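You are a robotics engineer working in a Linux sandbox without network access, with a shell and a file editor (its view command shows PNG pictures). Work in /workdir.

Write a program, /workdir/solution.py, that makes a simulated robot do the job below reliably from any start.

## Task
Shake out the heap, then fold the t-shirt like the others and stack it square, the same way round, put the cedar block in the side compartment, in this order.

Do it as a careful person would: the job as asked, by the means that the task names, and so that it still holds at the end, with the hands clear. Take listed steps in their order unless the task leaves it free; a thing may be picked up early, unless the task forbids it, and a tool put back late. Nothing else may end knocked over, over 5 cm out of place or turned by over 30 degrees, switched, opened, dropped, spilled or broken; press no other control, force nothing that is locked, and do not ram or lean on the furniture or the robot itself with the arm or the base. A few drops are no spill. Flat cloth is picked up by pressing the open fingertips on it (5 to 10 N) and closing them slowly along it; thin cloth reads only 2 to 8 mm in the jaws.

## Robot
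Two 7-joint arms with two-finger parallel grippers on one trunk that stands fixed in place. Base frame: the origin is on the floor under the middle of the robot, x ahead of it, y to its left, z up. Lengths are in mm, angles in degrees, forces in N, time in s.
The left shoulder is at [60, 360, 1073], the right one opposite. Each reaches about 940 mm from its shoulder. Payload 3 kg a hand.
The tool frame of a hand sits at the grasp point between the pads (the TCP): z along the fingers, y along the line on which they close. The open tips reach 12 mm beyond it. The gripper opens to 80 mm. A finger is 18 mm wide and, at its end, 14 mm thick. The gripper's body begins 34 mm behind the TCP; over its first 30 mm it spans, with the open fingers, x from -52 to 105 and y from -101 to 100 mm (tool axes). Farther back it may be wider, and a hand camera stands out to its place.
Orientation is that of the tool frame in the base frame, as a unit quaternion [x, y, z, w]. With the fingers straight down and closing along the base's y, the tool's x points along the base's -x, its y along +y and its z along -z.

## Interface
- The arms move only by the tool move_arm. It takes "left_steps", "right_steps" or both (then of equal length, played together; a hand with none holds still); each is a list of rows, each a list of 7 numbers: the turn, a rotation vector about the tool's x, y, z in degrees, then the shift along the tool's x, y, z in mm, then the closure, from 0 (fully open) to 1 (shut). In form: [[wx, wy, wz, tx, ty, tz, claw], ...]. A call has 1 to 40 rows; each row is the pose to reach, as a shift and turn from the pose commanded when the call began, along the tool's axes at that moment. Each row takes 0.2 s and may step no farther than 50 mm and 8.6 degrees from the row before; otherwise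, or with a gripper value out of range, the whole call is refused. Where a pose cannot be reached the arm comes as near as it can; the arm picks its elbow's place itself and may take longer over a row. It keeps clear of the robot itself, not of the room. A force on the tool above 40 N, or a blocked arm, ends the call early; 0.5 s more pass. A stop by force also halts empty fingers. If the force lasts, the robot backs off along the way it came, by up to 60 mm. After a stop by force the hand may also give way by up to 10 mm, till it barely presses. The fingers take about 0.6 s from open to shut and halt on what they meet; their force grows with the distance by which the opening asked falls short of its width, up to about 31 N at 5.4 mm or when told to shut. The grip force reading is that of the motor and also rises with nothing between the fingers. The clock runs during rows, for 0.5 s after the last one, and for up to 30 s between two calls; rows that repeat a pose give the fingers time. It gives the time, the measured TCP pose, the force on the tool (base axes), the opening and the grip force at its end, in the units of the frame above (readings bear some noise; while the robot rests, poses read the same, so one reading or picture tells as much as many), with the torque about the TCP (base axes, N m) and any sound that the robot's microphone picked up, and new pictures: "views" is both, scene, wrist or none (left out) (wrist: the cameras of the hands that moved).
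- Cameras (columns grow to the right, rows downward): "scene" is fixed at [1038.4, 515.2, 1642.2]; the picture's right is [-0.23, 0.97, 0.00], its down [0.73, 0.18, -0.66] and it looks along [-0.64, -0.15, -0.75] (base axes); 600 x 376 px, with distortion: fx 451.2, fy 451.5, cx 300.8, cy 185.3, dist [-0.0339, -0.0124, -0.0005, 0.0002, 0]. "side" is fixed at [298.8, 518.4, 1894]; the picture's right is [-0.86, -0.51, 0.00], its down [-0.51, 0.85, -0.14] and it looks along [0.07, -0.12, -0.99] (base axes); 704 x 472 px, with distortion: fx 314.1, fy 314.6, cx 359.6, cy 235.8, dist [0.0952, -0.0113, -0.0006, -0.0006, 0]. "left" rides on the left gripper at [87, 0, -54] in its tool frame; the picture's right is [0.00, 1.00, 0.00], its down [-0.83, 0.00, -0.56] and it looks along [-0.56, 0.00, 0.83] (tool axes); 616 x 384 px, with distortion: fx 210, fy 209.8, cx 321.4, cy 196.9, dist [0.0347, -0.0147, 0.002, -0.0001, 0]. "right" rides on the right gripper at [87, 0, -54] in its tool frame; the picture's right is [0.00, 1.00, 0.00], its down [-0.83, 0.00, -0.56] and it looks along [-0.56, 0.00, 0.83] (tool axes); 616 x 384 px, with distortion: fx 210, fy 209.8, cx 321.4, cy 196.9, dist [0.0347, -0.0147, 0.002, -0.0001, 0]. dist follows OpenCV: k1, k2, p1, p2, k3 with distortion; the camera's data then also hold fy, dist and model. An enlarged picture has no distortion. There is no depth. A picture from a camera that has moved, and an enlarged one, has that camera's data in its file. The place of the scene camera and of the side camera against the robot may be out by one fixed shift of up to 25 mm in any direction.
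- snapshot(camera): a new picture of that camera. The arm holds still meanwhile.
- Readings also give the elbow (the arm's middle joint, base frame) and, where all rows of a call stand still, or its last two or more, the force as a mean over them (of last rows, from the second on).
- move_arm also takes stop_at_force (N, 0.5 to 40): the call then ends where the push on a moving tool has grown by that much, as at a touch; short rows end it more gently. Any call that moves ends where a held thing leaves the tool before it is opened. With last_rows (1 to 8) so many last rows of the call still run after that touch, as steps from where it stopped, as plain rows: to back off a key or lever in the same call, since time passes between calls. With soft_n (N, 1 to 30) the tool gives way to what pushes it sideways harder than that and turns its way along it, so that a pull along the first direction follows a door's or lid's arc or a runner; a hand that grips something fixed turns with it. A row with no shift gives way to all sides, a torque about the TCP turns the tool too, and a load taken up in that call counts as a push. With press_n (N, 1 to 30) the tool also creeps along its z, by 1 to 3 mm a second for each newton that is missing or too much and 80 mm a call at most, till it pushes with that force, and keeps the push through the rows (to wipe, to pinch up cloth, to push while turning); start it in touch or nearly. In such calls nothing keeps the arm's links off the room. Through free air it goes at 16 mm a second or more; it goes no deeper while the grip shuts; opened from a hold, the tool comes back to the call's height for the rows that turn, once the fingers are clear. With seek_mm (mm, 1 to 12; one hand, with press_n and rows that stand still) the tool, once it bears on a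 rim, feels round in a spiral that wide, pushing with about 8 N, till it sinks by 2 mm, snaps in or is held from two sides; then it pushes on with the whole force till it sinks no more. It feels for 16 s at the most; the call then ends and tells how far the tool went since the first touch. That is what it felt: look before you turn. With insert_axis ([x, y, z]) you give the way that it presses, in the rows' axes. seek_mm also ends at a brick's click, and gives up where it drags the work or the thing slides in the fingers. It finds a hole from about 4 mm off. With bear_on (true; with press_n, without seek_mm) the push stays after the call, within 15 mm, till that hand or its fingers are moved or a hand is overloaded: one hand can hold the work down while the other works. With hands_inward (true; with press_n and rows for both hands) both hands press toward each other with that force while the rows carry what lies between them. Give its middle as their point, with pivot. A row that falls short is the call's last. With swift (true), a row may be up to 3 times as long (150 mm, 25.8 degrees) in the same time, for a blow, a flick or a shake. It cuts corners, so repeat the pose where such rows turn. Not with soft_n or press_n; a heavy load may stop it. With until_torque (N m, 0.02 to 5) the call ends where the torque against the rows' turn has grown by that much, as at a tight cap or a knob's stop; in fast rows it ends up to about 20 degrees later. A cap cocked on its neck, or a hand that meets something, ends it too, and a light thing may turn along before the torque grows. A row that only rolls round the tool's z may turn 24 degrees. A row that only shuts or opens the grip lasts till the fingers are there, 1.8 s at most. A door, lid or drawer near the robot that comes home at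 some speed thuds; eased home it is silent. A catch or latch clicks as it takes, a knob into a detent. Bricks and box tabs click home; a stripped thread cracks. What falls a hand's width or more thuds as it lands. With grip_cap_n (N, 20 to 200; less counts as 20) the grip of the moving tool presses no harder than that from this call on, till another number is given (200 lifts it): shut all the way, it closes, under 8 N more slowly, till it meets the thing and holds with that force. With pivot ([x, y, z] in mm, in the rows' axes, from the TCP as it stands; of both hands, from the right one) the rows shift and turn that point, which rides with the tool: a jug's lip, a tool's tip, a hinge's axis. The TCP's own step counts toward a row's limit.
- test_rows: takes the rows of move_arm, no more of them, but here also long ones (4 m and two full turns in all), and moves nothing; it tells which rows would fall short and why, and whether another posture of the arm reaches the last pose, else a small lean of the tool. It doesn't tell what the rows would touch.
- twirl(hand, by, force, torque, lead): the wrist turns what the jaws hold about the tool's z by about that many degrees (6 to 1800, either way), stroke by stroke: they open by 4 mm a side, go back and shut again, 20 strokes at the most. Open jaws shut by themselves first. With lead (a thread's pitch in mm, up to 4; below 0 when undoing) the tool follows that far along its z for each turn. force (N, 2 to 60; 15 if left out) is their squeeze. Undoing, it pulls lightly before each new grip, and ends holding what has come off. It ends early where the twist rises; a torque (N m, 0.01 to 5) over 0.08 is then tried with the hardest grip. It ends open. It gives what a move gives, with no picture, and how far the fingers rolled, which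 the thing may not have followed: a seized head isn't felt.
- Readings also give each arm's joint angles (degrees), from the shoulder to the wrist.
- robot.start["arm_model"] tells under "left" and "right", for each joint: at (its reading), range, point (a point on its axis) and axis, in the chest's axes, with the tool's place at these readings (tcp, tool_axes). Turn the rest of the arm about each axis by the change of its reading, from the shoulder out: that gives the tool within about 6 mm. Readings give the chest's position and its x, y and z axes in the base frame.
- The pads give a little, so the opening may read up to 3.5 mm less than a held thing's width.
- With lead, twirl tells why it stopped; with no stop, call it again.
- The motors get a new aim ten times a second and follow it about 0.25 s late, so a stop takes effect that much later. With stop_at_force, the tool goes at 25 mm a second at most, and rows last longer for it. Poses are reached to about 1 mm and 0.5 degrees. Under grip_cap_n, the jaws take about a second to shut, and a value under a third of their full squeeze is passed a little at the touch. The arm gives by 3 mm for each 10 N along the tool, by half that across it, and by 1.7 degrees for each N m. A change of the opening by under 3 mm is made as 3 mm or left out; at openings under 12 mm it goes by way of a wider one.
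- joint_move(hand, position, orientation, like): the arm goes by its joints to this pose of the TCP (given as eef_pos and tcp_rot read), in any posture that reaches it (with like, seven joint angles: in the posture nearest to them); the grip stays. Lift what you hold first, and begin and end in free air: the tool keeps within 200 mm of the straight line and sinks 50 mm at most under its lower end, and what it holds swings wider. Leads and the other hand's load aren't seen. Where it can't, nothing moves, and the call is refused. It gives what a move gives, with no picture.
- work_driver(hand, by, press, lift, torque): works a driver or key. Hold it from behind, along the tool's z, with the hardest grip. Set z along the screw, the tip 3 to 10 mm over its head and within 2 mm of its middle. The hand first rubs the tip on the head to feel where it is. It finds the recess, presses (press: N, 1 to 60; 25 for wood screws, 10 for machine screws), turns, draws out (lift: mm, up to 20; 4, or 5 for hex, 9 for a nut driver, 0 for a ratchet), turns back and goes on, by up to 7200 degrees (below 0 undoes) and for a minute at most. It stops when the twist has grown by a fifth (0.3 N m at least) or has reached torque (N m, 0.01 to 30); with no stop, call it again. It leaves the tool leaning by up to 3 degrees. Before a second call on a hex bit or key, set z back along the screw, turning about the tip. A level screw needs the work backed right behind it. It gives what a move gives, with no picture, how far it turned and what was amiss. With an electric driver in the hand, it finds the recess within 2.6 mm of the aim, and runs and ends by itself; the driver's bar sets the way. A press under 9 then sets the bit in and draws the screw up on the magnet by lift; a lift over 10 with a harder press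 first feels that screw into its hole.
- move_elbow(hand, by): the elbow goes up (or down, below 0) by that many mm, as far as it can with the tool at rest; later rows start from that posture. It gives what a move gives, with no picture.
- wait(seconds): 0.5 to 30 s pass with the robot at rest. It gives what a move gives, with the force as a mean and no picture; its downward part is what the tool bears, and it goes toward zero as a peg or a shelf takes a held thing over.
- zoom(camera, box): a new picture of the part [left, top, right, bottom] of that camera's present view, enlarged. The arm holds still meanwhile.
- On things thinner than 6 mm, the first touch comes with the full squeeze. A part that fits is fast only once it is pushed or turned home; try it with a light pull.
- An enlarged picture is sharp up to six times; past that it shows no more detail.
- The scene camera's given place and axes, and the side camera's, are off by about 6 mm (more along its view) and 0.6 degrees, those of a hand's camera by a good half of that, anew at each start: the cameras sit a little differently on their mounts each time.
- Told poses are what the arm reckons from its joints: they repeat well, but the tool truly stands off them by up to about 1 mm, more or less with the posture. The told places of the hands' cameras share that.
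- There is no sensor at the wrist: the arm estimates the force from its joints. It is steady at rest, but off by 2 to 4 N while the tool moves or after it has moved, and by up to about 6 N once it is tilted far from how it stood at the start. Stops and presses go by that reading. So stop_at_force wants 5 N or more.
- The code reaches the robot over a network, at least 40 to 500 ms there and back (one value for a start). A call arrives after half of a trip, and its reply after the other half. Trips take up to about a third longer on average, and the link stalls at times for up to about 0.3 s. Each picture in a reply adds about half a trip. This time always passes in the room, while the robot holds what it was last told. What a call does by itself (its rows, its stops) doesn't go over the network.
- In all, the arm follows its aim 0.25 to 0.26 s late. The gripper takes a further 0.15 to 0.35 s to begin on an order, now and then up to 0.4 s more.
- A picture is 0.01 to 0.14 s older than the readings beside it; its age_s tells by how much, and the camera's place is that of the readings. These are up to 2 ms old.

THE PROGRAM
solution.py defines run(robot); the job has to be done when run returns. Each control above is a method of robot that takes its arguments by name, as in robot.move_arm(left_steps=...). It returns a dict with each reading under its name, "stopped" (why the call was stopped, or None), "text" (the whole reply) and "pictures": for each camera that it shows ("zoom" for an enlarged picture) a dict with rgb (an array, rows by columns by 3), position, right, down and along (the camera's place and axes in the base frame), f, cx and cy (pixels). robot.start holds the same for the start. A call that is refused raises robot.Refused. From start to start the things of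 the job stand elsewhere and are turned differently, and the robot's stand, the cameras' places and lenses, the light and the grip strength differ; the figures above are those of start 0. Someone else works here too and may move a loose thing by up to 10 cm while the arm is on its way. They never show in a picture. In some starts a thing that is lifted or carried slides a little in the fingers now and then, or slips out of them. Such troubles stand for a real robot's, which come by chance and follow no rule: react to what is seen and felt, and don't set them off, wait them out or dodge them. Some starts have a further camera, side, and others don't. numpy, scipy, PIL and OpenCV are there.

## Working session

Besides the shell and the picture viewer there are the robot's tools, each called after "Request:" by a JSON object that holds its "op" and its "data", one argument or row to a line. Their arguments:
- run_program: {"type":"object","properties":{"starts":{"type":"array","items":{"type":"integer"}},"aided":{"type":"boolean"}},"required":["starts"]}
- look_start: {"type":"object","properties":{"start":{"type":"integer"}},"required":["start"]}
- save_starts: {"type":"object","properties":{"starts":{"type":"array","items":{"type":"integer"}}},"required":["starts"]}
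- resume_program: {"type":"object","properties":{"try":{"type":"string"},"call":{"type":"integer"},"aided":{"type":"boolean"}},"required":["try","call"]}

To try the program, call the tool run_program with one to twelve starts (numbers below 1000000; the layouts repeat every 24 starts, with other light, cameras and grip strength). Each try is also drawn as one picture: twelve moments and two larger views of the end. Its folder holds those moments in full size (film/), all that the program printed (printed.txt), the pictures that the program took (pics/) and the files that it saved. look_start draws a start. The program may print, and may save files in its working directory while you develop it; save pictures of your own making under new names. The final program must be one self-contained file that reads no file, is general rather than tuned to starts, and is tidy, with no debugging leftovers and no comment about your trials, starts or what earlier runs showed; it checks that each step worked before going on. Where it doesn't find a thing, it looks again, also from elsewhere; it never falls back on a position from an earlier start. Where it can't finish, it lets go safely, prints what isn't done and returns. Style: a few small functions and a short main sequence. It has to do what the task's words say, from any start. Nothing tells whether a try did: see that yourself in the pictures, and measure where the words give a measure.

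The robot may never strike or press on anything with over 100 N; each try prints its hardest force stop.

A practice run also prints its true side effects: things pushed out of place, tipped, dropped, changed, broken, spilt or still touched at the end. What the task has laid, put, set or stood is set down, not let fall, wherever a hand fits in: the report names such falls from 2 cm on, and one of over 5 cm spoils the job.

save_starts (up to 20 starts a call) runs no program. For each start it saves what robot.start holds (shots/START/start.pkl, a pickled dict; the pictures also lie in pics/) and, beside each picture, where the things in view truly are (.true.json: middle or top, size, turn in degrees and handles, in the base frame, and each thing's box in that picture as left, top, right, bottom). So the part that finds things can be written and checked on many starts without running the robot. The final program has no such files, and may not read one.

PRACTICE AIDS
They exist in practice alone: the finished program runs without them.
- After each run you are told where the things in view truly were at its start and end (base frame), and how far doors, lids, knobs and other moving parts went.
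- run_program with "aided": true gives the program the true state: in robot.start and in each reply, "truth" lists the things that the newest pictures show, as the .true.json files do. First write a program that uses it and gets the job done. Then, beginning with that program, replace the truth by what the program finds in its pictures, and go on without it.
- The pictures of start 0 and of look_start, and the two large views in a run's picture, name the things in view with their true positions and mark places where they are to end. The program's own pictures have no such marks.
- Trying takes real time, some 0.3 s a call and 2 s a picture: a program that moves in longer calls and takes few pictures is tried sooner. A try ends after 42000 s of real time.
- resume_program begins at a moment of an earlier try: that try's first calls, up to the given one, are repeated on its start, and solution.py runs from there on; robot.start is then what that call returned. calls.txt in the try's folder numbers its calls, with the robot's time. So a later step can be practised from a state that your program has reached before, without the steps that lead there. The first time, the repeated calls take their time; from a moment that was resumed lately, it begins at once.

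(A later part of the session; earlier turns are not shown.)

```bash
cd /workdir && sed -n 1,360p dev/job.py
```

```text
# ---------------------------------------------------------------- the table

class Bench:
    """What is known of the table and the things on it, and the arms that work there.

    `hanger` is the site of a shoulder of the shirt, heading out of the cloth, or None while none is known.
    """

    def __init__(self, arms, nearer):
        self.arms, self.hanger = arms, None
        self.rest = {h: viewing(h, above((640 - nearer, (400 - nearer) * SIDE[h]), 0), 480, 0) for h in HANDS}
        self.lookouts = {"left": pose(self.rest["left"][:3], 85, 5 * way(85)), "right": viewing("right", above((680, 0), 0), 480, 0)}
        self.look_round()
        self.map_table()
        pile = self.patch("red")
        hand = nearest_hand(pile)
        self.rest[hand] = viewing(hand, above(pile, 0), 440)
        self.photograph(self.rest)
        self.map_table()
        pile = self.patch("red")
        picture = arms.photo(hand, above(pile, TRAY_HEIGHT), 260)
        self.home = self.tray = find_tray(picture, pile, range(0, 360, 3))
        pile = find_pile(picture, self.tray)
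        self.pile_spot = (*spot_of(self.tray, pile), wrap(pile[2] - self.tray[2]))
        self.shirt, self.block = self.patch("yellow"), self.likeliest_block()
        self.map_room()
        note("bench", self.home, pile, self.shirt, self.block)

    def photograph(self, poses):
        self.arms.move({h: [q] for h, q in poses.items()}, step=100)
        self.pictures += [self.arms.photo(h) for h in poses]
        self.plans = [Plan(picture, above((500, 100), 0), (700, 1200), 4) for picture in self.pictures]

    def look_round(self):
        """Take new pictures of the whole table from several places."""
        self.pictures = []
        for hand in reversed(HANDS):
            self.withdraw(hand)
        for poses in (self.rest, self.lookouts):
            self.photograph(poses)

    def map_table(self):
        """Work out where the table top lies and where it is bare."""
        self.plan = self.plans[0]
        self.near = np.minimum(*(radius(h, self.plan.xy) for h in HANDS)) < 950
        bare = np.any([bare_wood(plan) for plan in self.plans], 0)
        heap = max((largest(plan.yellow & self.near, 6) for plan in self.plans), key=np.sum)
        labels, _ = ndimage.label(bare)
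        overlap = np.bincount(labels[bare & convex_hull(largest(bare) | heap)], minlength=labels.max() + 1)
        self.bare = bare & ((overlap > 0.2 * np.bincount(labels.ravel())) | (overlap > 1000))[labels]
        self.inland = distance_inside(convex_hull(self.bare), self.plan.cell)

    def patch(self, colour):
        """The middle of the largest patch of a colour on the table within reach."""
        patches = [largest(getattr(plan, colour) & self.near & (self.inland > -100), 6) for plan in self.plans]
        patches = [self.plan.xy[p].mean(0) for p in patches if p.sum() > max(0.6 * max(map(np.sum, patches)), 900)]
        if not patches:
            raise Failure(f"no {colour} shirt is to be seen")
        return np.median(patches, 0)

    def likeliest_block(self):
        finds = []
        for picture in self.pictures:
            plan = Plan(picture, above((600, 100), BLOCK[2]), (400, 800), 3.5)
            allowed = (self.depth(plan.xy) > 10) & (norm(plan.xy - picture["position"][:2]) < 550)
            finds.append(find_block(plan, allowed & (outside(self.tray, *TRAY_AREA, plan.xy) > 12), range(0, 180, 10)))
        note("blocks", *[(round(float(s), 2), site) for s, site in finds])
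        return max(finds, key=lambda find: sum(max(s, 0) for s, site in finds if norm(site[:2] - find[1][:2]) < 25) + find[0])[1]

    def map_room(self):
        """Work out how far each place is from the things that stay; the heap and the tray do not count."""
        xy = self.plan.xy
        heap = np.sum([plan.yellow for plan in self.plans], 0) >= 0.5 * np.maximum(np.sum([plan.seen for plan in self.plans], 0), 1)
        heap = ndimage.binary_dilation(largest(heap & (norm(xy - self.shirt) < 250)), iterations=6)
        taken = (self.inland > 12) & ~self.bare & ~heap & (outside(self.home, *TRAY_AREA, xy) > 30)
        taken = ndimage.binary_opening(taken) | (outside(self.block, (-35, 35), (-17, 17), xy) < 4)
        self.clear = distance_inside(~taken, self.plan.cell)

    def depth(self, points):
        """How far points lie inside the table's edge."""
        return self.plan.value(self.inland, points)

    def room(self, points, tray=True):
        """How far points lie from other things; an overlap counts fourfold."""
        room = self.plan.value(self.clear, points)
        for site in (self.home, self.tray) if tray else ():
            room = np.minimum(room, outside(site, *TRAY_AREA, points))
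        return np.minimum(room, 4 * room)

    def level(self, point):
        """The height of the cloth at a point: on the table or on the pile."""
        return 8 + PILE_HEIGHT * (outside(self.tray, *TRAY_AREA, point[None, :2])[0] < -15)

    def hindrance(self, hand, points, level):
        """By how much points are too far off, too near the table's edge or too near other things to be gripped."""
        shortfalls = radius(hand, points) - 812, 25 - self.depth(points), 45 - self.room(points, tray=level < TRAY_HEIGHT)
        return np.maximum(shortfalls, 0).max(0)

    def check_clear(self, point, level):
        if self.room(point[None], tray=False)[0] < -20 and level < TRAY_HEIGHT:
            raise Failure("something else stands where the shirt seems to be")

    def pile(self, tray):
        return site_at(tray, *self.pile_spot)

    def withdraw(self, hand):
        if not self.arms.holds(hand) and norm(self.arms[hand][:3] - self.rest[hand][:3]) > 20:
            self.arms.go(hand, self.rest[hand])

    def look(self, point, size, height, hand=None):
        """An enlarged picture of a circle round a point, from above."""
        hand = hand or min(HANDS, key=lambda h: norm(self.rest[h][:2] - point[:2]))
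        self.withdraw(OTHER[hand])
        with suppress(Failure):
            self.arms.go(hand, viewing(hand, above(point, height), max(300, 1.7 * size)))
        return self.arms.photo(hand, above(point, height), size)


def nearest_hand(point):
    return min(HANDS, key=lambda h: radius(h, point))


def study_table(arms):
    for nearer in (0, 60):
        with suppress(Failure):
            return Bench(arms, nearer)
    return Bench(arms, 120)


# ---------------------------------------------------------------- choosing where to work

def best_sites(margins, count=1):
    """The sites that keep all of margins(*sites) widest."""
    random = np.random.default_rng(0)
    sites = random.uniform([250, -800, -180], [950, 900, 180], (4000 * count ** 2, count, 3))
    for spread in 0.8 ** np.arange(16):
        narrowest = np.array([m.reshape(len(sites), -1).min(1) for m in margins(*sites.swapaxes(0, 1))])
        order = np.argsort(np.logaddexp.reduce(-narrowest / 12, 0))[:80]
        best, margin = sites[order[0]], narrowest[:, order[0]]
        sites = np.vstack([sites[order], np.repeat(sites[order], 12, 0) + random.normal(size=(960, count, 3)) * spread * [60, 60, 20]])
    note("site", best.ravel(), np.round(margin).astype(int))
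    return best


def reach(hand, points, limit, least=380):
    """How far points lie within a hand's reach, and not too near either shoulder."""
    return np.min([limit - radius(hand, points), radius(hand, points) - least, radius(OTHER[hand], points) - 235], 0)


def apart(left, right):
    """How far each of two hands at these points keeps to its own side of the other's arm."""
    margins = []
    for hand, own, other in (("left", left, right), ("right", right, left)):
        out, offset = unit(own - SHOULDER[hand][:2]), other - own
        margins.append(SIDE[hand] * (offset[..., 0] * out[..., 1] - offset[..., 1] * out[..., 0])
                       + np.maximum((offset * out).sum(-1), 0))
    return np.minimum(*margins)


def plan_trail(bench, holder, taker, run):
    """Where one hand can draw the shirt out, rather to the right, for itself or the other to take the trailing tip."""
    held_up = taker == "left"

    def margins(site):
        tip, end = places(site, [(10, 0), (50, 0)] if held_up else [(50, 0), (140, 0)]), place(site, run)
        yield from (reach(holder, site[..., :2], 900), reach(holder, end, 900 if held_up else 880), reach(taker, tip, 810))
        yield from (bench.room(places(site, grid((-45 if held_up else 0, run), (-70, 70)))), bench.depth(tip) - 50)
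        yield bench.depth(end) + 60 if held_up else 2 * (bench.depth(end) - 55)
        yield norm(places(site, [(0, 0), (run, 0)]) - bench.rest[OTHER[holder]][:2]) - 260
        yield apart(tip[..., 0, :], end) - 120 if held_up else 55 - 70 * way(site[..., 2])[..., 1]
    return best_sites(margins)[0]


def plan_spread(bench, side, gap, run, cloth, pinches):
    """Where both hands can lay the shirt down along a site, the left one on the given side of it."""
    def margins(site):
        tracks = {h: places(site, [(0, side * SIDE[h] * gap / 2), (run, side * SIDE[h] * gap / 2)]) for h in HANDS}
        yield from (reach(h, tracks[h], np.array([915, 900 if run < 300 else 865])) for h in HANDS)
        yield from (apart(*tracks.values()) - 120, bench.room(places(site, cloth)), bench.depth(places(site, cloth)) + 60)
        for hand, spot in pinches.items():
            yield from (reach(hand, place(site, *spot), 810), bench.depth(place(site, *spot)) - 35)
    return best_sites(margins)[0]


def tray_margins(bench, tray, strip):
    """The margins of a site for the tray: a free way there, firm support, and the pile within reach of both hands."""
    points = places(tray, grid(*TRAY_AREA))
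    for share in (0, 0.25, 0.5, 0.75):
        on_its_way = points + share * (places(bench.home, grid(*TRAY_AREA)) - points)
        yield np.minimum(bench.room(on_its_way, tray=False), 2 * outside(strip, *STRIP_AREA, on_its_way))
    yield 2 * outside(tray, *TRAY_AREA, places(strip, grid(*STRIP_AREA)))
    yield from (3 * (bench.depth(tray[..., :2]) - 68), 3 * (62 - abs(wrap(tray[..., 2] - bench.home[2]))))
    yield reach(nearest_hand(bench.home), place(tray, TRAY_WALL), 780, 320)
    laying = {h: places(bench.pile(tray), [(ahead, SIDE[h] * LIFT_GAP / 2) for ahead in LAYING]) for h in HANDS}
    yield from (reach(h, laying[h], np.array([925, 900])) for h in HANDS)
    yield apart(*laying.values()) - 30


def plan_strip(bench):
    """Where to fold the strip, so that the tray can come near enough to take it."""
    def margins(strip, tray):
        points = places(strip, grid(*STRIP_AREA))
        yield from (bench.room(points), (bench.depth(points) + 110) / 2.5)
        yield 2 * (bench.depth(places(strip, [(0, -55), (0, 55), (200, -55), (200, 55)])) - 25)
        folding = {h: places(strip, [(195 * SIDE[h], 85), (195 * SIDE[h], -110)]) for h in HANDS}
        lifting = {h: place(strip, 0, 103 * SIDE[h]) for h in HANDS}
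        for h in HANDS:
            yield from (reach(h, folding[h], np.array([870, 922]), 330), 1.5 * reach(h, lifting[h], 795))
        yield from (apart(*folding.values()) - 90, apart(*lifting.values()) - 80)
        yield from tray_margins(bench, tray, strip)
    return best_sites(margins, 2)[0]


# ---------------------------------------------------------------- handling cloth

def pinch(arms, poses, thickness=1.5):
    """Press the open fingertips on cloth and close them along it; once more if they catch less than a thickness."""
    for hand, q in poses.items():
        arms.go(hand, shifted(q, -130 * rotation(q)[:, 2]))
    for push, least in ((8, thickness), (10, 0.6)):
        arms.move({h: [q] for h, q in poses.items()}, step=35)
        if any(arms[h][2] > q[2] + 7 for h, q in poses.items()):
            raise Failure("a finger came down on something hard")
        start = min(q[6] for q in poses.values())
        claws = [start, *np.linspace(start, SHUT, round(11 - 10 * start)), SHUT]
        if arms.play({h: [shifted(arms[h], (*way(q[3]) * 0.6 * (row % 2), 0), claw) for row, claw in enumerate(claws)]
                      for h, q in poses.items()}, press_n=push):
            arms.part_elbows()
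            arms.grip(poses, SHUT)
        poses = {h: q for h, q in poses.items() if not arms.holds(h, least)}
        if not poses:
            return
        arms.grip(poses, start)
        arms.move({h: [shifted(q, (0, 0, 15))] for h, q in poses.items()})
    raise Failure("the fingers caught no cloth")


def check_hold(arms, hands):
    if not all(arms.holds(h) for h in hands):
        raise Failure("the shirt slipped from the fingers")


def shake(arms, hands):
    arms.move({h: [shifted(arms[h], (0, 0, -90 * low)) for low in (1, 1, 0, 0) * 2] for h in hands}, step=100)
    check_hold(arms, hands)


def held_line(arms):
    """The middle between the hands, the heading from the right one to the left one, and their distance."""
    left, right = arms["left"][:3], arms["right"][:3]
    return (left + right)[:2] / 2, heading(left - right), norm(left - right)


def carry(arms, stops, across, gap, floor=0, tilt=0, **options):
    """Move both hands through (middle, height) stops, a gap apart along the heading `across`."""
    here, now, _ = held_line(arms)
    turn = wrap(across - now)
    height = (arms["left"][2] + arms["right"][2]) / 2 - TABLE
    shares = np.linspace(0, 1, int(abs(turn) / 20) + 2)[1:]
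    stops = ([(here + s * (stops[0][0] - here), height + s * (stops[0][1] - height), s * turn) for s in shares]
             + [(middle, height, turn) for middle, height in stops[1:]])
    goals = {h: [] for h in HANDS}
    for middle, height, turned in stops:
        outward = {h: SIDE[h] * way(now + turned) for h in HANDS}
        for _ in range(3):
            points = {h: above(middle + outward[h] * gap / 2, height) for h in HANDS}
            poses = {h: reaching(h, points[h], arms[h][3] + turned, floor, -tilt * outward[h]) for h in HANDS}
            middle = middle + sum(poses[h][:2] - points[h][:2] for h in HANDS)
        for h in HANDS:
            goals[h].append(poses[h])
    arms.move(goals, **options)
    check_hold(arms, HANDS)


def hang_out(arms, middle, across, height, longest):
    """Raise what both hands hold, bring it over a place, pull it taut and shake it. Returns its taut length."""
    here, now, gap = held_line(arms)
    gap = min(gap, longest - 40)
    carry(arms, [(here, height)], now, gap - 10)
    carry(arms, [(middle, height)], across, gap - 10)
    carry(arms, [(middle, height)], across, longest, stop_at_force=5)
    length = held_line(arms)[2]
    note("taut", round(gap), round(length))
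    carry(arms, [(middle, height)], across, length - 10)
    shake(arms, HANDS)
    return length


def lay_down(arms, site, hang, low):
    """Lay what hangs between both hands down along a site, its lower edge first."""
    _, across, gap = held_line(arms)
    carry(arms, [(site[:2], hang + 10)] + [(site[:2], hang)] * 2 + [(place(site, hang - low), low)], across, gap - 5, step=35)


def trail(bench, hand, taker, hang, run, heights):
    """Lift the shirt with one hand, shake it, and draw it out so that its lowest tip trails. Returns the run's site."""
    arms, site = bench.arms, plan_trail(bench, hand, taker, run)
    bench.withdraw(OTHER[hand])
    arms.move({hand: [reaching(hand, above(arms[hand], 570), arms[hand][3])]})
    shake(arms, [hand])
    yaw = azimuth(hand, site)
    arms.move({hand: [reaching(hand, above(site, height), yaw) for height in (565, hang, hang)]})
    bench.shirt = place(site, 0.7 * run)
    arms.move({hand: [reaching(hand, above(place(site, run), height), yaw) for height in heights]}, step=35)
    check_hold(arms, [hand])
    return site


def put_down(bench, hand, hang=515):
    """Shake the shirt with the hand that holds it, drag it straight and let go. Returns the site of its lowest tip."""
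    site = trail(bench, hand, "right", hang, 350, (max(hang - 260, 30), 30))
    bench.arms.let_go([hand])
    return site_at(site, 120, turn=180)


def take_edge(bench, hand, site, lane=200):
    """Pinch the shirt just inside its foremost point in a lane along a site; farther in if that catches nothing."""
    level = bench.level(site)
    for size in (32, 55):
        cloth = Cloth(bench.look(site, 200, level, hand), above(site, level), 300)
        bench.shirt = cloth.points.mean(0)
        ahead, aside = spots_of(site, cloth.outline)
        edge = cloth.outline[np.argmax(ahead - 2 * np.maximum(abs(aside) - lane, 0) - 3 * bench.hindrance(hand, cloth.outline, level))]
        point = cloth.inside(edge, size)
        note("tip", hand, point, size, bench.hindrance(hand, edge[None], level))
        bench.check_clear(point, level)
        out = azimuth(hand, point)
        closing = 90 + (out if size < 40 else heading(edge - point))
        with suppress(Failure):
            return pinch(bench.arms, {hand: gripping(hand, above(point, level + 16), closing, out)})
    raise Failure("the edge of the shirt could not be picked up")


def hand_for(point):
    return "right" if radius("right", point) < 800 else nearest_hand(point)


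def locate_shirt(bench):
    """The points that the shirt covers, seen from above it."""
    for _ in range(4):
        level, before = bench.level(bench.shirt) + 17, bench.shirt
        try:
            points = Cloth(bench.look(before, 300, level, hand_for(before)), above(before, level), 420).points
        except Failure:
            bench.look_round()
            bench.shirt = bench.patch("yellow")
            continue
        bench.shirt = points.mean(0)
        if norm(before - bench.shirt) < 150:
            return points
    raise Failure("the shirt does not stay where it is seen")


def grab_heap(bench):
    """Take hold of the shirt by its middle. Returns the hand, and how far the shirt will hang down from it."""
    arms, points = bench.arms, locate_shirt(bench)
    hand, level = hand_for(bench.shirt), bench.level(bench.shirt)
    point = points[np.argmin(norm(points - bench.shirt) + 5 * bench.hindrance(hand, points, level))]
```

```bash
cd /workdir && sed -n 360,720p dev/job.py
```

```text
    point = points[np.argmin(norm(points - bench.shirt) + 5 * bench.hindrance(hand, points, level))]
    bench.check_clear(point, level)
    out = azimuth(hand, point)
    q = shifted(gripping(hand, above(point, level + 34), out + 90, out), claw=OPEN)
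    bench.withdraw(OTHER[hand])
    arms.go(hand, shifted(q, (0, 0, 100)))
    arms.move({hand: [shifted(q, (0, 0, 40))]})
    arms.move({hand: [q]}, stop_at_force=8)
    arms.grip([hand], SHUT)
    if not arms.holds(hand, 1.5):
        arms.grip([hand], PINCH)
        pinch(arms, {hand: arms[hand]})
    return hand, min(norm(points - point).max() + 140 + 2 * norm(point - bench.shirt), 515)


# ---------------------------------------------------------------- the tray

def locate_tray(bench):
    """Look where the tray stands. Returns the picture."""
    picture = bench.look(bench.tray, 250, TRAY_HEIGHT, nearest_hand(bench.home))
    bench.tray = find_tray(picture, bench.tray, bench.tray[2] + np.arange(-45, 46, 3))
    return picture


def tray_is_at(bench, site, slack=15):
    return norm(bench.tray[:2] - site[:2]) < slack and abs(wrap(bench.tray[2] - site[2])) < slack / 3


def push_tray(bench, goal):
    """Take the tray by the outer wall of its side compartment and slide it toward a site."""
    arms, hand, tray = bench.arms, nearest_hand(bench.home), bench.tray
    turn = wrap(goal[2] - tray[2])
    walls = [above(place(site, TRAY_WALL), 21) for site in (tray, goal)]
    start = gripping(hand, walls[0], tray[2], azimuth(hand, walls[0]) - 45 * SIDE[hand] - turn / 2, twist=0)
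    end = gripping(hand, walls[1], goal[2], start[3] + turn, twist=0)
    for q, site in ((start, tray), (end, goal)):
        q[4:6] -= 12 * way(site[2])
    arms.go(hand, shifted(start, (0, 0, 110)))
    arms.move({hand: [shifted(start, (0, 0, 25))]})
    if not arms.move({hand: [start]}, stop_at_force=10):
        arms.grip([hand], SHUT)
    if arms.holds(hand):
        with suppress(Failure):
            arms.move({hand: [shifted(end, claw=SHUT)]}, step=25)
        bench.tray = goal + (arms[hand] - end)[[0, 1, 3]]
    arms.let_go([hand])


def slide_tray(bench, goal):
    """Bring the tray to a site. Returns the picture that shows it there."""
    for tries_left in (3, 2, 1, 0):
        picture = locate_tray(bench)
        if tray_is_at(bench, goal):
            return picture
        if tries_left:
            push_tray(bench, goal)
    raise Failure("the tray does not go where it is pushed")


def fetch_pile(bench, fold):
    """Slide the tray to where both hands reach the pile from the strip. Returns the pile's site."""
    locate_tray(bench)
    if not tray_is_at(bench, bench.home, 30):
        bench.home = bench.tray
    picture = slide_tray(bench, best_sites(lambda tray: tray_margins(bench, tray, fold))[0])
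    return find_pile(picture, bench.tray)


# ---------------------------------------------------------------- the shirt

def take_corner(bench):
    """Take a hem corner with the right hand: the lowest tip, when the shirt hangs by its middle or by a shoulder."""
    hanger, bench.hanger = bench.hanger, None
    if bench.arms.holds("left"):
        corner = put_down(bench, "left")
    elif hanger is None:
        corner = put_down(bench, *grab_heap(bench))
    else:
        take_edge(bench, hand_for(hanger), hanger, lane=8)
        corner = put_down(bench, hand_for(hanger))
    take_edge(bench, "right", corner)


def lay_flat(bench):
    """Shake the shirt out and lay it flat: from a hem corner by way of the far sleeve to the near shoulder."""
    arms = bench.arms
    if not arms.holds("right"):
        take_corner(bench)
    bench.hanger = None
    take_edge(bench, "left", site_at(trail(bench, "right", "left", 500, 320, [210]), 50, turn=180))
    site = plan_spread(bench, 1, 480, 200, grid((10, 120), (-110, 90)) + grid((120, 210), (-130, 220)), {"left": (45, 30)})
    length = hang_out(arms, place(site, 100), site[2] + 90, 430, 510)
    if length > DIAGONAL:
        lay_down(arms, site, 325, 125)
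        arms.let_go(["left"])
        take_edge(bench, "left", site_at(site, 80, 25, 180), lane=8)
    site = plan_spread(bench, -1, 385, 323, grid((25, 325), (-205, 200)) + grid((-15, 25), (-190, -50)),
                       {"left": (260, -190), "right": (265, 165)})
    gap = hang_out(arms, place(site, 160), site[2] - 90, 470, 430)
    lay_down(arms, site, 345, 22)
    arms.let_go(HANDS)
    bench.shirt = place(site, 170)
    if length < SLEEVE_SPAN:
        bench.hanger = site_at(site, 225, 20 - gap / 2, -90)
        raise Failure("both hem corners came up together")


def inspect_flat(bench):
    """Check that the shirt lies flat, front up. Returns the ends of the line along which its near side is to fold."""
    picture = bench.look(bench.shirt, 300, 6, "left")
    cloth = Cloth(picture, above(bench.shirt, 6), 400)
    fit, site = find_flat_shirt(picture, above(bench.shirt, 6))
    note("flat", round(fit, 2), site)
    bench.hanger = site_at(site, 165, -145)
    if fit < 0.77:
        raise Failure("the shirt does not lie flat")
    neck = cloth.neck(place(site, 205))
    neck[2] = site[2] + wrap(neck[2] - site[2]) / 2
    front_up = front_band(bench.arms.photo("left", above(place(neck, -30), 6), 110), neck) > 0.027
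    bench.hanger = site_at(neck, -40, -145 if front_up else 145)
    if not front_up or abs(wrap(site[2] - 80)) > 52:
        raise Failure("the shirt lies the wrong way round")
    ahead, aside = spots_of(site, cloth.outline)
    far_corner = cloth.outline[np.argmax(-aside - 1.3 * ahead)]
    seam, hem = cloth.outline[spots_of(neck, cloth.outline)[1] > 0], cloth.outline[(ahead < -150) & (aside > 0)]
    if not len(hem) or norm(far_corner - place(site, -200, -145)) > 50:
        raise Failure("the hem does not lie flat")
    top = seam[np.argmin(abs(norm(seam - neck[:2]) - 6 - STRIP_WIDTH / 2))]
    bottom = hem[np.argmin(abs(norm(hem - far_corner) - 136 - STRIP_WIDTH / 2) + 3 * np.maximum(34 - bench.depth(hem), 0))]
    note("neck", neck, far_corner, round(norm(bottom - far_corner)), spot_of(site, bottom), bench.depth(bottom[None]))
    return {"left": cloth.inside(top, 32), "right": cloth.inside(bottom, 32) + 30 * way(site[2])}


def fold_sides(bench, ends, strip):
    """Lift the flat shirt along a line beside the collar, and lay it down with both sides folded under."""
    arms, along = bench.arms, heading(ends["left"] - ends["right"])
    turn = wrap(strip[2] - along)
    pinch(arms, {h: gripping(h, above(ends[h], 24), along + 90, azimuth(h, ends[h]) - 45 * SIDE[h] - turn / 2) for h in HANDS})
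    bench.hanger = None
    length = hang_out(arms, strip[:2], strip[2], 440, 405)
    stops = [(315 - 1.5 * STRIP_WIDTH, 345)] * 3 + [(-20 - STRIP_WIDTH / 2, STRIP_WIDTH + 10), (STRIP_WIDTH / 2 - 5, 20)]
    carry(arms, [(place(strip, 0, aside), height) for aside, height in stops], strip[2], length - 15, step=30)
    arms.let_go(HANDS)
    bench.shirt, bench.hanger = strip[:2], site_at(strip, 170, -55, -45)


def inspect_strip(bench, strip):
    """Check that the strip is even, with the collar in its middle. Returns the site of its last fold."""
    cloth = Cloth(bench.look(place(strip, 25), 250, 12), above(strip, 12), 330)
    site = oblong(cloth.points[spots_of(strip, cloth.points)[0] > -60], strip[2])
    neck = cloth.neck(place(site, spots_of(site, cloth.points)[0].max()))
    fold = site_at(np.array([*neck[:2], site[2]]), -FOLD_LINE)
    fold = site_at(fold, 0, cloth.edges(fold, [0]).mean())
    fold[2] += wrap(heading(neck[:2] - fold[:2]) - site[2]) / 2
    note("strip", fold, "neck", spot_of(fold, neck), round(wrap(neck[2] - fold[2])), np.round(cloth.edges(fold, range(-150, 200, 50)).T).astype(int).tolist())
    edges = cloth.edges(fold, range(0, 151, 50))
    if abs(abs(edges) - STRIP_WIDTH / 2).max() > 18 or np.ptp(edges, axis=1).max() > 192 or abs(spot_of(fold, neck)[1]) > 18:
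        raise Failure("the sides are not folded evenly")
    return fold


def fold_onto_pile(bench, fold, pile):
    """Lift the strip by its middle, all layers together, and lay it on the pile with the hem half underneath."""
    arms, top = bench.arms, PILE_HEIGHT + FOLD_LINE
    fold, across = site_at(fold, 0, turn=LIFT_SKEW), pile[2] + 90 + LIFT_SKEW
    pinch(arms, {h: shifted(gripping(h, above(place(fold, 0, SIDE[h] * LIFT_GAP / 2), 30), fold[2], fold[2] - 90 * SIDE[h],
                                     10, range(LIFT_TILT, 24, 3)), claw=WIDE) for h in HANDS}, thickness=4)
    bench.hanger = None
    here, now, gap = held_line(arms)
    first, last = (place(pile, ahead) for ahead in LAYING)
    carry(arms, [(here, 100)], now, gap + 3, tilt=LIFT_TILT, step=25)
    carry(arms, [(here, top + 30)], now, gap + 3, tilt=LIFT_TILT, step=30)
    carry(arms, [(first, top + 25)] * 3, across, gap + 3, tilt=LIFT_TILT, step=30)
    carry(arms, [(first, top + 5)] * 2 + [(last, PILE_HEIGHT + 30)], across, gap + 3, TRAY_HEIGHT, LIFT_TILT, step=25)
    arms.let_go(HANDS)
    bench.shirt = pile[:2]


def inspect_stack(bench, pile):
    """Check the folded shirt's size and edges against the pile's, and that its collar shows in the middle."""
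    level = PILE_HEIGHT + 14
    cloth = Cloth(bench.look(pile, 190, level), above(pile, level), 260)
    low, high = np.percentile(spots_of(pile, cloth.points), (0, 100), 1)
    misfit = np.abs([high - low - FOLDED_SIZE, high - FOLDED_SIZE / 2, low + FOLDED_SIZE / 2]).max()
    bulge = abs(np.median(cloth.edges(pile, range(-90, 91, 15)), 0) - (low[1], high[1])).max()
    note("stack", low, high, high - low, "misfit", round(misfit), "bulge", round(bulge), np.round(cloth.edges(pile, range(-90, 91, 45)).T).astype(int).tolist())
    collar = spot_of(pile, cloth.neck(place(pile, FOLDED_SIZE[0] / 2)))[1]
    note("collar", round(collar))
    if misfit > 24 or bulge > 15 or abs(collar) > 22:
        raise Failure("the folded shirt does not sit square on the pile")


def tidy_up(bench, keep_hold=False):
    """Free the hands and put the tray back. One hand may keep its hold on the shirt for the next try."""
    arms, tray_out = bench.arms, not tray_is_at(bench, bench.home)
    holder = next((h for h in reversed(HANDS) if arms.holds(h) and arms[h][2] > TABLE + 90), None)
    for hand in HANDS:
        if hand != holder and arms.claw[hand] != OPEN:
            arms.let_go([hand])
    if holder and (tray_out or not keep_hold):
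        put_down(bench, holder)
    if tray_out:
        stacked = bench.level(bench.shirt) > PILE_HEIGHT
        slide_tray(bench, bench.home)
        if stacked:
            bench.shirt, bench.hanger = bench.pile(bench.tray)[:2], site_at(bench.pile(bench.tray), 70, -55, -45)


def stack_shirt(bench):
    """Shake out, fold and stack the shirt, and begin again from how it lies whenever a check fails."""
    strip = plan_strip(bench)
    for tries_left in reversed(range(10)):
        try:
            tidy_up(bench, keep_hold=True)
            lay_flat(bench)
            fold_sides(bench, inspect_flat(bench), strip)
            fold = inspect_strip(bench, strip)
            pile = fetch_pile(bench, fold)
            fold_onto_pile(bench, fold, pile)
            return inspect_stack(bench, pile)
        except Failure as failure:
            note("AGAIN", failure, traceback.format_exc().splitlines()[-6:-1:2])
            if not tries_left or bench.arms.reply["time"] > PATIENCE_S:
                raise
            print(f"Beginning the shirt again: {failure}.")


# ---------------------------------------------------------------- the block

def locate_block(bench, hand, height, yaw=None):
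    """The block's site from one look at where it was."""
    near = above(bench.block, BLOCK[2])
    bench.arms.go(hand, viewing(hand, near, height, yaw))
    plan = Plan(bench.arms.photo(hand, near, 0.5 * height), near, 0.6 * height, 1.5)
    score, site = find_block(plan, bench.depth(plan.xy) > 0, range(0, 180, 3))
    note("block", round(score, 2), site)
    if score < 0.3:
        raise Failure("the block is not where it was")
    return site


def block_poses(hand, block, goal, floor):
    """Poses that take the block by its ends and set it down, leaning alike: away from the right of the goal site."""
    for tilt in (-18, 18):
        with suppress(Failure):
            yaw = goal[2] + 90 * np.sign(tilt)
            end = gripping(hand, above(goal, floor + 17), goal[2], yaw, 0, [tilt])
            start = gripping(hand, above(block, 19), block[2], end[3], 0, [tilt])
            if abs(wrap(end[3] - yaw)) < 1:
                return shifted(start, claw=OPEN), shifted(end, claw=SHUT)
    raise Failure("the block is out of reach")


def move_block(bench, hand, goal, floor):
    """Carry the block to a site. Two looks from opposite sides cancel the camera's error."""
    arms = bench.arms
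    yaw = block_poses(hand, bench.block, goal, floor)[0][3]
    opposite = min(yaw - 180, yaw + 180, key=lambda y: abs(feasible_yaw(hand, bench.block, y) - y))
    first, second = (locate_block(bench, hand, 210, y) for y in (opposite, yaw))
    if norm(first[:2] - second[:2]) > 20:
        raise Failure("the block has moved")
    bench.block = second + np.array([*(first - second)[:2], wrap(first[2] - second[2], 180)]) / 2
    start, end = block_poses(hand, bench.block, goal, floor)
    arms.move({hand: [shifted(start, (0, 0, 70)), shifted(start, (0, 0, 20))]})
    if arms.move({hand: [start]}, stop_at_force=7):
        raise Failure("a finger came down on the block")
    arms.grip([hand], SHUT)
    if abs(arms.opening(hand) - BLOCK[0]) > 5:
        raise Failure("the block is not between the fingers")
    arms.move({hand: [shifted(start, (0, 0, 42), SHUT), shifted(end, (0, 0, 44 - floor)), shifted(end, (0, 0, 28))]})
    arms.move({hand: [end]}, stop_at_force=6)
    if arms[hand][2] > end[2] + 9:
        raise Failure("the block met something on its way down")


def block_route(bench):
    """The hand, goal and floor height for the block's next move: into the compartment, or else nearer to it."""
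    goal = min((site_at(bench.tray, COMPARTMENT + 3, aside, 90) for aside in (-60, 60)), key=lambda site: norm(site[:2]))
    for hand in sorted(HANDS, key=lambda h: radius(h, goal)):
        with suppress(Failure):
            block_poses(hand, bench.block, goal, TRAY_FLOOR)
            return hand, goal, TRAY_FLOOR
    goal = best_sites(lambda site: [bench.room(site[..., :2]) - 60, bench.depth(site[..., :2]) - 50,
                                    *(reach(h, site[..., :2], 760) for h in HANDS)])[0]
    hand = nearest_hand(bench.block)
    return hand, np.array([*goal[:2], azimuth(hand, goal) + 90]), 0


def stow_block(bench):
    """Move the block until a look shows it in the side compartment."""
    arms, play = bench.arms, 10
    for _ in range(14):
        hand, goal, floor = block_route(bench)
        bench.withdraw(OTHER[hand])
        before = bench.block
        try:
            bench.block = locate_block(bench, hand, 320)
        except Failure:
            bench.look_round()
            bench.block = bench.likeliest_block()
            continue
        if (abs(spot_of(bench.tray, bench.block) - (COMPARTMENT, 0)) < (play, 115)).all():
            return
        if norm(bench.block[:2] - before[:2]) < 30:
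            try:
                move_block(bench, hand, goal, floor)
                play = 18
            except Failure as failure:
                print(f"Beginning the block again: {failure}.")
                play = 10
            if arms.claw[hand] == SHUT:
                bench.block = np.array([*arms[hand][:2], arms[hand][3] + 90])
            arms.grip([hand], OPEN)
    raise Failure("it would not go in")


# ---------------------------------------------------------------- the job

def clear_hands(bench):
    bench.arms.grip(HANDS, OPEN)
    for hand in HANDS:
        bench.withdraw(hand)


def run(robot):
    try:
        bench = study_table(Arms(robot))
    except Exception as failure:
        print(f"Nothing is done: {failure}.")
        return
    for step, undone in ((stack_shirt, "The t-shirt is not folded and stacked neatly"),
                         (tidy_up, "The tray is not back in its place"),
                         (stow_block, "The cedar block is not in the side compartment"),
                         (clear_hands, "The hands are not clear")):
        try:
            step(bench)
        except Exception as failure:
            note("END", traceback.format_exc()[-500:])
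            print(f"{undone}: {failure}.")
```

```bash
cd /workdir && cat dev/see.py; echo ------; cat dev/dbg.py; echo ------; cat dev/w.py; echo -----; cat dev/w19.py
```

```text
# ---------------------------------------------------------------- seeing

def project(picture, points):
    """Pixel places of points in a picture; far outside it for those behind the camera."""
    ray = np.asarray(points, float) - picture["position"]
    depth = np.maximum(ray @ picture["along"], 1e-3)
    x, y = ray @ picture["right"] / depth, ray @ picture["down"] / depth
    k1, k2, p1, p2 = picture.get("dist", (0, 0, 0, 0))[:4]
    r = np.minimum(x * x + y * y, 3.2)
    gain = 1 + k1 * r + k2 * r * r
    x, y = x * gain + 2 * p1 * x * y + p2 * (r + 2 * x * x), y * gain + p1 * (r + 2 * y * y) + 2 * p2 * x * y
    return np.stack([picture["cx"] + picture["f"] * x, picture["cy"] + picture.get("fy", picture["f"]) * y], -1)


class Plan:
    """A picture seen square from above, on a level plane: columns run along x, rows along y."""

    def __init__(self, picture, centre, half_size, cell=2.0):
        counts = np.int32(np.ones(2) * half_size / cell)
        self.cell = cell
        self.xy = centre[:2] + cell * np.stack(np.meshgrid(*(np.arange(-n, n + 1) for n in counts)), -1)
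        pixels = project(picture, np.dstack([self.xy, np.full(self.xy.shape[:2], centre[2])])).astype(np.float32)
        self.seen = ((pixels > 1) & (pixels < np.array(picture["rgb"].shape[1::-1]) - 2)).all(-1)
        self.rgb = np.float32(cv2.remap(picture["rgb"], pixels, None, cv2.INTER_LINEAR, borderMode=cv2.BORDER_REPLICATE))
        red, green, blue = np.moveaxis(cv2.GaussianBlur(self.rgb, (0, 0), 0.8) + 6, -1, 0)
        self.tint = np.log(green * green / (red * blue))
        self.yellow = self.seen & (self.tint > 0.28) & (red >= green) & (red > 40)
        self.red = self.seen & (self.tint < -0.25) & (red > 1.45 * green)
        self.wood = (self.seen & (abs(self.tint - 0.04) < 0.22) & (red > 55) & (green > 1.02 * blue)
                     & (red > 1.08 * green) & (red < 2 * green))

    def shade(self, scale):
        """Brightness against the surroundings within so many mm."""
        log = np.log(self.rgb.mean(-1) + 6)
        return np.clip(log - cv2.GaussianBlur(log, (0, 0), scale / self.cell), -0.2, 0.2) * self.seen

    def edges(self):
        """How sharply the colour changes, as a share of itself in a mm."""
        log = cv2.GaussianBlur(np.log(self.rgb + 12), (0, 0), 0.7)
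        return np.hypot(*np.gradient(log, axis=(0, 1))).max(-1) / self.cell

    def value(self, image, points):
        cells = (points - self.xy[0, 0]) / self.cell
        return ndimage.map_coordinates(image, [cells[..., 1], cells[..., 0]], order=1, mode="nearest")

    def mean(self, image, pattern, reach, angle):
        """The mean of an image round each cell, weighed by pattern(ahead, leftward), which reaches so many mm."""
        cells = int(reach / self.cell)
        offsets = np.stack(np.meshgrid(*[np.arange(-cells, cells + 1) * self.cell] * 2), -1)
        weights = np.float32(pattern(offsets @ way(angle), offsets @ way(angle + 90)))
        return cv2.filter2D(np.float32(image), -1, weights / np.abs(weights).sum(), borderType=cv2.BORDER_CONSTANT)

    def match(self, score, angles, allowed):
        """The highest of the images score(angle) on the allowed cells, and its site."""
        best = (-np.inf, np.zeros(3))
        for angle in angles:
            scores = np.where(allowed, score(angle), -np.inf)
            at = np.unravel_index(np.argmax(scores), scores.shape)
            if scores[at] > best[0]:
                best = (scores[at], np.array([*self.xy[at], angle]))
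        return best


def largest(mask, trim=1):
    """The largest patch of a mask, without specks."""
    labels, _ = ndimage.label(ndimage.binary_opening(mask, iterations=trim))
    return labels == 1 + np.argmax(np.bincount(labels.ravel(), minlength=2)[1:])


def convex_hull(mask):
    if not mask.any():
        raise Failure("the table is not to be seen")
    return cv2.fillConvexPoly(np.zeros(mask.shape, np.uint8), cv2.convexHull(cv2.findNonZero(np.uint8(mask))), 1) > 0


def bare_wood(plan):
    """Where a picture shows bare table top: smooth wood that is brighter and warmer than the floor."""
    red, wood = plan.rgb[..., 0], plan.wood & (plan.edges() < 0.017)
    if wood.any():
        wood = ndimage.binary_opening(wood & (red > 0.6 * np.percentile(red[wood], 80)), iterations=2)
    labels, _ = ndimage.label(wood)
    size = np.bincount(labels.ravel())
    warmth = np.bincount(labels.ravel(), (wood * (red - plan.rgb[..., 2])).ravel()) / size
    return wood & (warmth > 0.62 * warmth[size > 2000].max())[labels]


def distance_inside(mask, cell):
    return (ndimage.distance_transform_edt(mask) - ndimage.distance_transform_edt(~mask)) * cell


def oblong(points, angle):
    """The site of the smallest rectangle round points, along the side that is nearest to a heading."""
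    middle, _, turn = cv2.minAreaRect(np.float32(points))
    return np.array([*middle, angle + wrap(turn - angle, 90)])


def stripe(distance, width):
    """Weights for a stripe against its two sides."""
    return (1 - (distance / width) ** 2) * np.exp(-(distance / width) ** 2 / 2)


def collar_pattern(ahead, aside):
    """The darker, ribbed band of the front neckline, about the middle of the neck."""
    slope = 104 * aside / 56 ** 2
    return -stripe((ahead + 50 - 52 * (aside / 56) ** 2) / np.hypot(1, slope), 7) * (ahead < -14)


def shirt_pattern(ahead, aside):
    """The body of a flat shirt, collar ahead, against its surroundings; the sleeves may lie anyhow."""
    top = 205 - 0.27 * abs(abs(aside) - 57)
    out = np.max([abs(aside) - 150, -200 - ahead, ahead - top], 0)
    sleeve = (abs(aside) > 150) & (ahead > 35) & (ahead < top)
    return np.where(out < 0, 1, np.where(sleeve, 0.1, -1.5 * (out < 45)))


def tray_pattern(ahead, aside):
    """The tray's bright rim and the wall of its side compartment, which lies ahead."""
    return (stripe(np.maximum(abs(ahead), abs(aside)) - TRAY_WALL, 4)
            + stripe(ahead - 2 * COMPARTMENT + TRAY_WALL, 4) * (abs(aside) < 135))


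class Cloth:
    """The shirt as a picture shows it round a place."""

    def __init__(self, picture, centre, size):
        self.plan = plan = Plan(picture, centre, size, 1.5)
        self.mask = ndimage.binary_fill_holes(largest(plan.yellow, 3))
        if self.mask.sum() < 5500:
            raise Failure("the shirt is not where it was")
        edge = max(cv2.findContours(np.uint8(self.mask), cv2.RETR_EXTERNAL, cv2.CHAIN_APPROX_NONE)[0], key=len)[:, 0]
        self.points, self.outline = plan.xy[self.mask], plan.xy[edge[:, 1], edge[:, 0]]

    def inside(self, point, size=28):
        """A place for the fingers just inside a point of the outline."""
        return self.points[norm(self.points - point) < size].mean(0)

    def neck(self, near):
        """The site between the two peaks of the collar, heading out of the notch that they flank."""
        hull, sites = np.sort(cv2.convexHull(np.float32(self.outline), returnPoints=False).ravel()), []
        for first, last in zip(hull, np.roll(hull, -1)):
            bay = np.roll(self.outline, -first, 0)[:(last - first) % len(self.outline) + 1]
            site = np.array([*(bay[0] + bay[-1]) / 2, heading(bay[-1] - bay[0]) + 90])
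            if 65 < norm(bay[-1] - bay[0]) < 140 and spots_of(site, bay)[0].min() < -6 and norm(site[:2] - near) < 75:
                sites.append(site)
        if not sites:
            raise Failure("the collar does not show")
        return min(sites, key=lambda site: norm(site[:2] - near))

    def edges(self, site, stations):
        """How far to the right and left the shirt reaches at some distances ahead of a site."""
        ahead, aside = spots_of(site, self.points)
        bands = [aside[abs(ahead - station) < 8] for station in stations]
        return np.array([np.percentile(band, (1, 99)) if len(band) else (0, 0) for band in bands])


def front_band(picture, neck):
    """How plainly the deep, dark neckline of a shirt's front shows behind the neck."""
    plan = Plan(picture, above(neck, 6), 120, 1.5)
    log = np.log(plan.rgb.mean(-1) + 6)
    dark = cv2.GaussianBlur(log, (0, 0), 2.7) - cv2.GaussianBlur(log, (0, 0), 0.8)
    arc = way(np.arange(-60, 61, 3))
    scores = [max(np.median(plan.value(dark, places(neck, arc * (-depth, width) + (0, shift))))
               for width in (40, 45, 50, 55) for shift in (-6, 0, 6)) for depth in range(42, 74, 2)]
    note("band", np.int32(1000 * np.array(scores)))
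    return max(scores)


def find_collar(picture, near, angles, colour="yellow"):
    """How plainly a front neckline shows near a point, and its site."""
    plan = Plan(picture, near, 130, 1.5)
    image = plan.shade(15) * ndimage.binary_erosion(ndimage.binary_closing(getattr(plan, colour), iterations=3), iterations=4)
    return plan.match(lambda a: plan.mean(image, collar_pattern, 80, a), angles, norm(plan.xy - near[:2]) < 40)


def find_flat_shirt(picture, near):
    """How well a flat shirt fits what lies round a point, from -1 to 1, and its site."""
    plan = Plan(picture, near, 420, 5)
    image = np.where(largest(plan.yellow), 1, -1)
    return plan.match(lambda a: plan.mean(image, shirt_pattern, 320, a), range(0, 360, 3), norm(plan.xy - near[:2]) < 120)


def find_tray(picture, near, angles):
    """The tray's site, heading for its side compartment."""
    plan = Plan(picture, above(near, TRAY_HEIGHT), 340)
    image = plan.shade(12)
    for _ in range(2):
        score, site = plan.match(lambda a: plan.mean(image, tray_pattern, 230, a), angles, norm(plan.xy - near[:2]) < 150)
        angles = site[2] + np.arange(-2, 2.1, 0.5)
    note("tray", round(score, 3), site)
    if score < 0.04:
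        raise Failure("the tray is not where it was")
    return site


def find_pile(picture, tray):
    """The site of the pile's top shirt, heading for its collar."""
    plan = Plan(picture, above(tray, PILE_HEIGHT - 6), 240, 1.5)
    points = plan.xy[largest(plan.red, 3)]
    if len(points) < 9000:
        raise Failure("the pile is not on the tray")
    ends = [oblong(points, tray[2] + turn) for turn in (90, -90)]
    return max(ends, key=lambda end: find_collar(picture, above(place(end, 92), PILE_HEIGHT - 6), [end[2]], "red")[0])


def find_block(plan, allowed, angles):
    """How much like the block the likest thing is, and its site: a reddish, wooden oblong with an edge all round."""
    edge, redness = np.minimum(plan.edges() * 25, 1), np.clip(-plan.tint, -0.2, 0.15)

    def score(angle):
        def mean(image, zone):
            return plan.mean(image, lambda a, b: zone(a, b, np.maximum(abs(a) - BLOCK[0] / 2, abs(b) - BLOCK[1] / 2)), 55, angle)
        sides = [mean(edge, lambda a, b, out: np.exp(-(out / 2.5) ** 2) * (norm(np.dstack([(a - x) / 30, (b - y) / 14])) < 1))
                 for x, y in ((45, 0), (-45, 0), (0, 17), (0, -17))]
        return ((np.min(sides, 0) + np.mean(sides, 0)) / 2 - 2 * mean(edge + ~plan.wood, lambda a, b, out: out < -6)
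                + 3 * (mean(redness, lambda a, b, out: out < -3) - mean(redness, lambda a, b, out: abs(out - 9) < 5)))
    return plan.match(score, angles, allowed & (ndimage.distance_transform_edt(plan.wood) * plan.cell > 9))
------


# ---------------------------------------------------------------- development aids
import os, pickle, time, traceback
np.set_printoptions(precision=1, suppress=True, linewidth=200)
LOG = open('log.txt', 'a')
def note(*a):
    LOG.write(' '.join(str(x) for x in a).replace('np.float32','').replace('np.float64','').replace('array','') + '\n'); LOG.flush()
try: START = int(os.getcwd().split('start')[-1].split('_')[0])
except ValueError: START = -1
FILM = True
class Spy:
    def __init__(s, robot):
        s.r = robot; s.start = robot.start; s.Refused = robot.Refused; s.n = 0; s.truth = {}; s.t0 = time.time()
    def __getattr__(s, name):
        def call(**k):
            s.n += 1
            rows = k.get('left_steps') or k.get('right_steps') or []
            if name == 'move_arm' and FILM and len(rows) > 2 and 'press_n' not in k and any(k.get(h + '_steps', [[0]])[0][-1] == 1 for h in HANDS): k['views'] = 'scene'
            r = getattr(s.r, name)(**k)
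            for t in r.get('truth') or []: s.truth[t['name']] = t
            if r.get('pictures'):
                if 'views' not in k: pickle.dump({k2: v for k2, v in r.items()}, open(f'{s.n:03d}_{k.get("camera", "m")}{"z" if name == "zoom" else ""}.pkl', 'wb'))
                t = next((t for t in r.get('truth') or [] if t['name'] == 'yellow t-shirt'), None)
                note(f'  #{s.n} {name} {k.get("camera")}', *([np.int32(t['own_corners']).tolist(), np.int32(t['neck']), t['lies_open'], t['top_z']] if t else []))
            if 'left_eef_pos' in r:
                rows = len(k.get('left_steps') or k.get('right_steps') or [])
                note(f'  #{s.n} t={r["time"]} ({time.time() - s.t0:.0f}) {rows or name}', *[f'{h[0].upper()}{np.round(r[h + "_eef_pos"]).astype(int)} F{np.round(r[h + "_ft_force"]).astype(int)} o{r[h + "_opening"]} j{np.round(r[h + "_joint angles"]).astype(int)}' for h in HANDS if h + '_steps' in k or k.get('hand') == h], (r['stopped'] or '')[:110], *[l[:160] for l in r['text'].splitlines() if 'short' in l or 'thud' in l or 'sound' in l])
            return r
        return call
------


PATIENCE_S = 450
_run = run
_print = print
def print(*a):
    note('PRINT', *a); _print(*a)
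def run(robot):
    try:
        _run(Spy(robot))
    except Exception:
        note('CRASH', traceback.format_exc()); _print(traceback.format_exc()[-600:])
-----


PATIENCE_S = 620
_run = run
_print = print
_inspect_stack = inspect_stack
FORCED = []
def inspect_stack(bench, pile):
    _inspect_stack(bench, pile)
    note('STACK OK', bench.arms.reply['time'])
    if not FORCED and bench.arms.reply['time'] < 360:
        FORCED.append(1)
        raise Failure('forced')
def stow_block(bench):
    pass
def print(*a):
    note('PRINT', *a); _print(*a)
def run(robot):
    try:
        _run(Spy(robot))
    except Exception:
        note('CRASH', traceback.format_exc()); _print(traceback.format_exc()[-600:])
```

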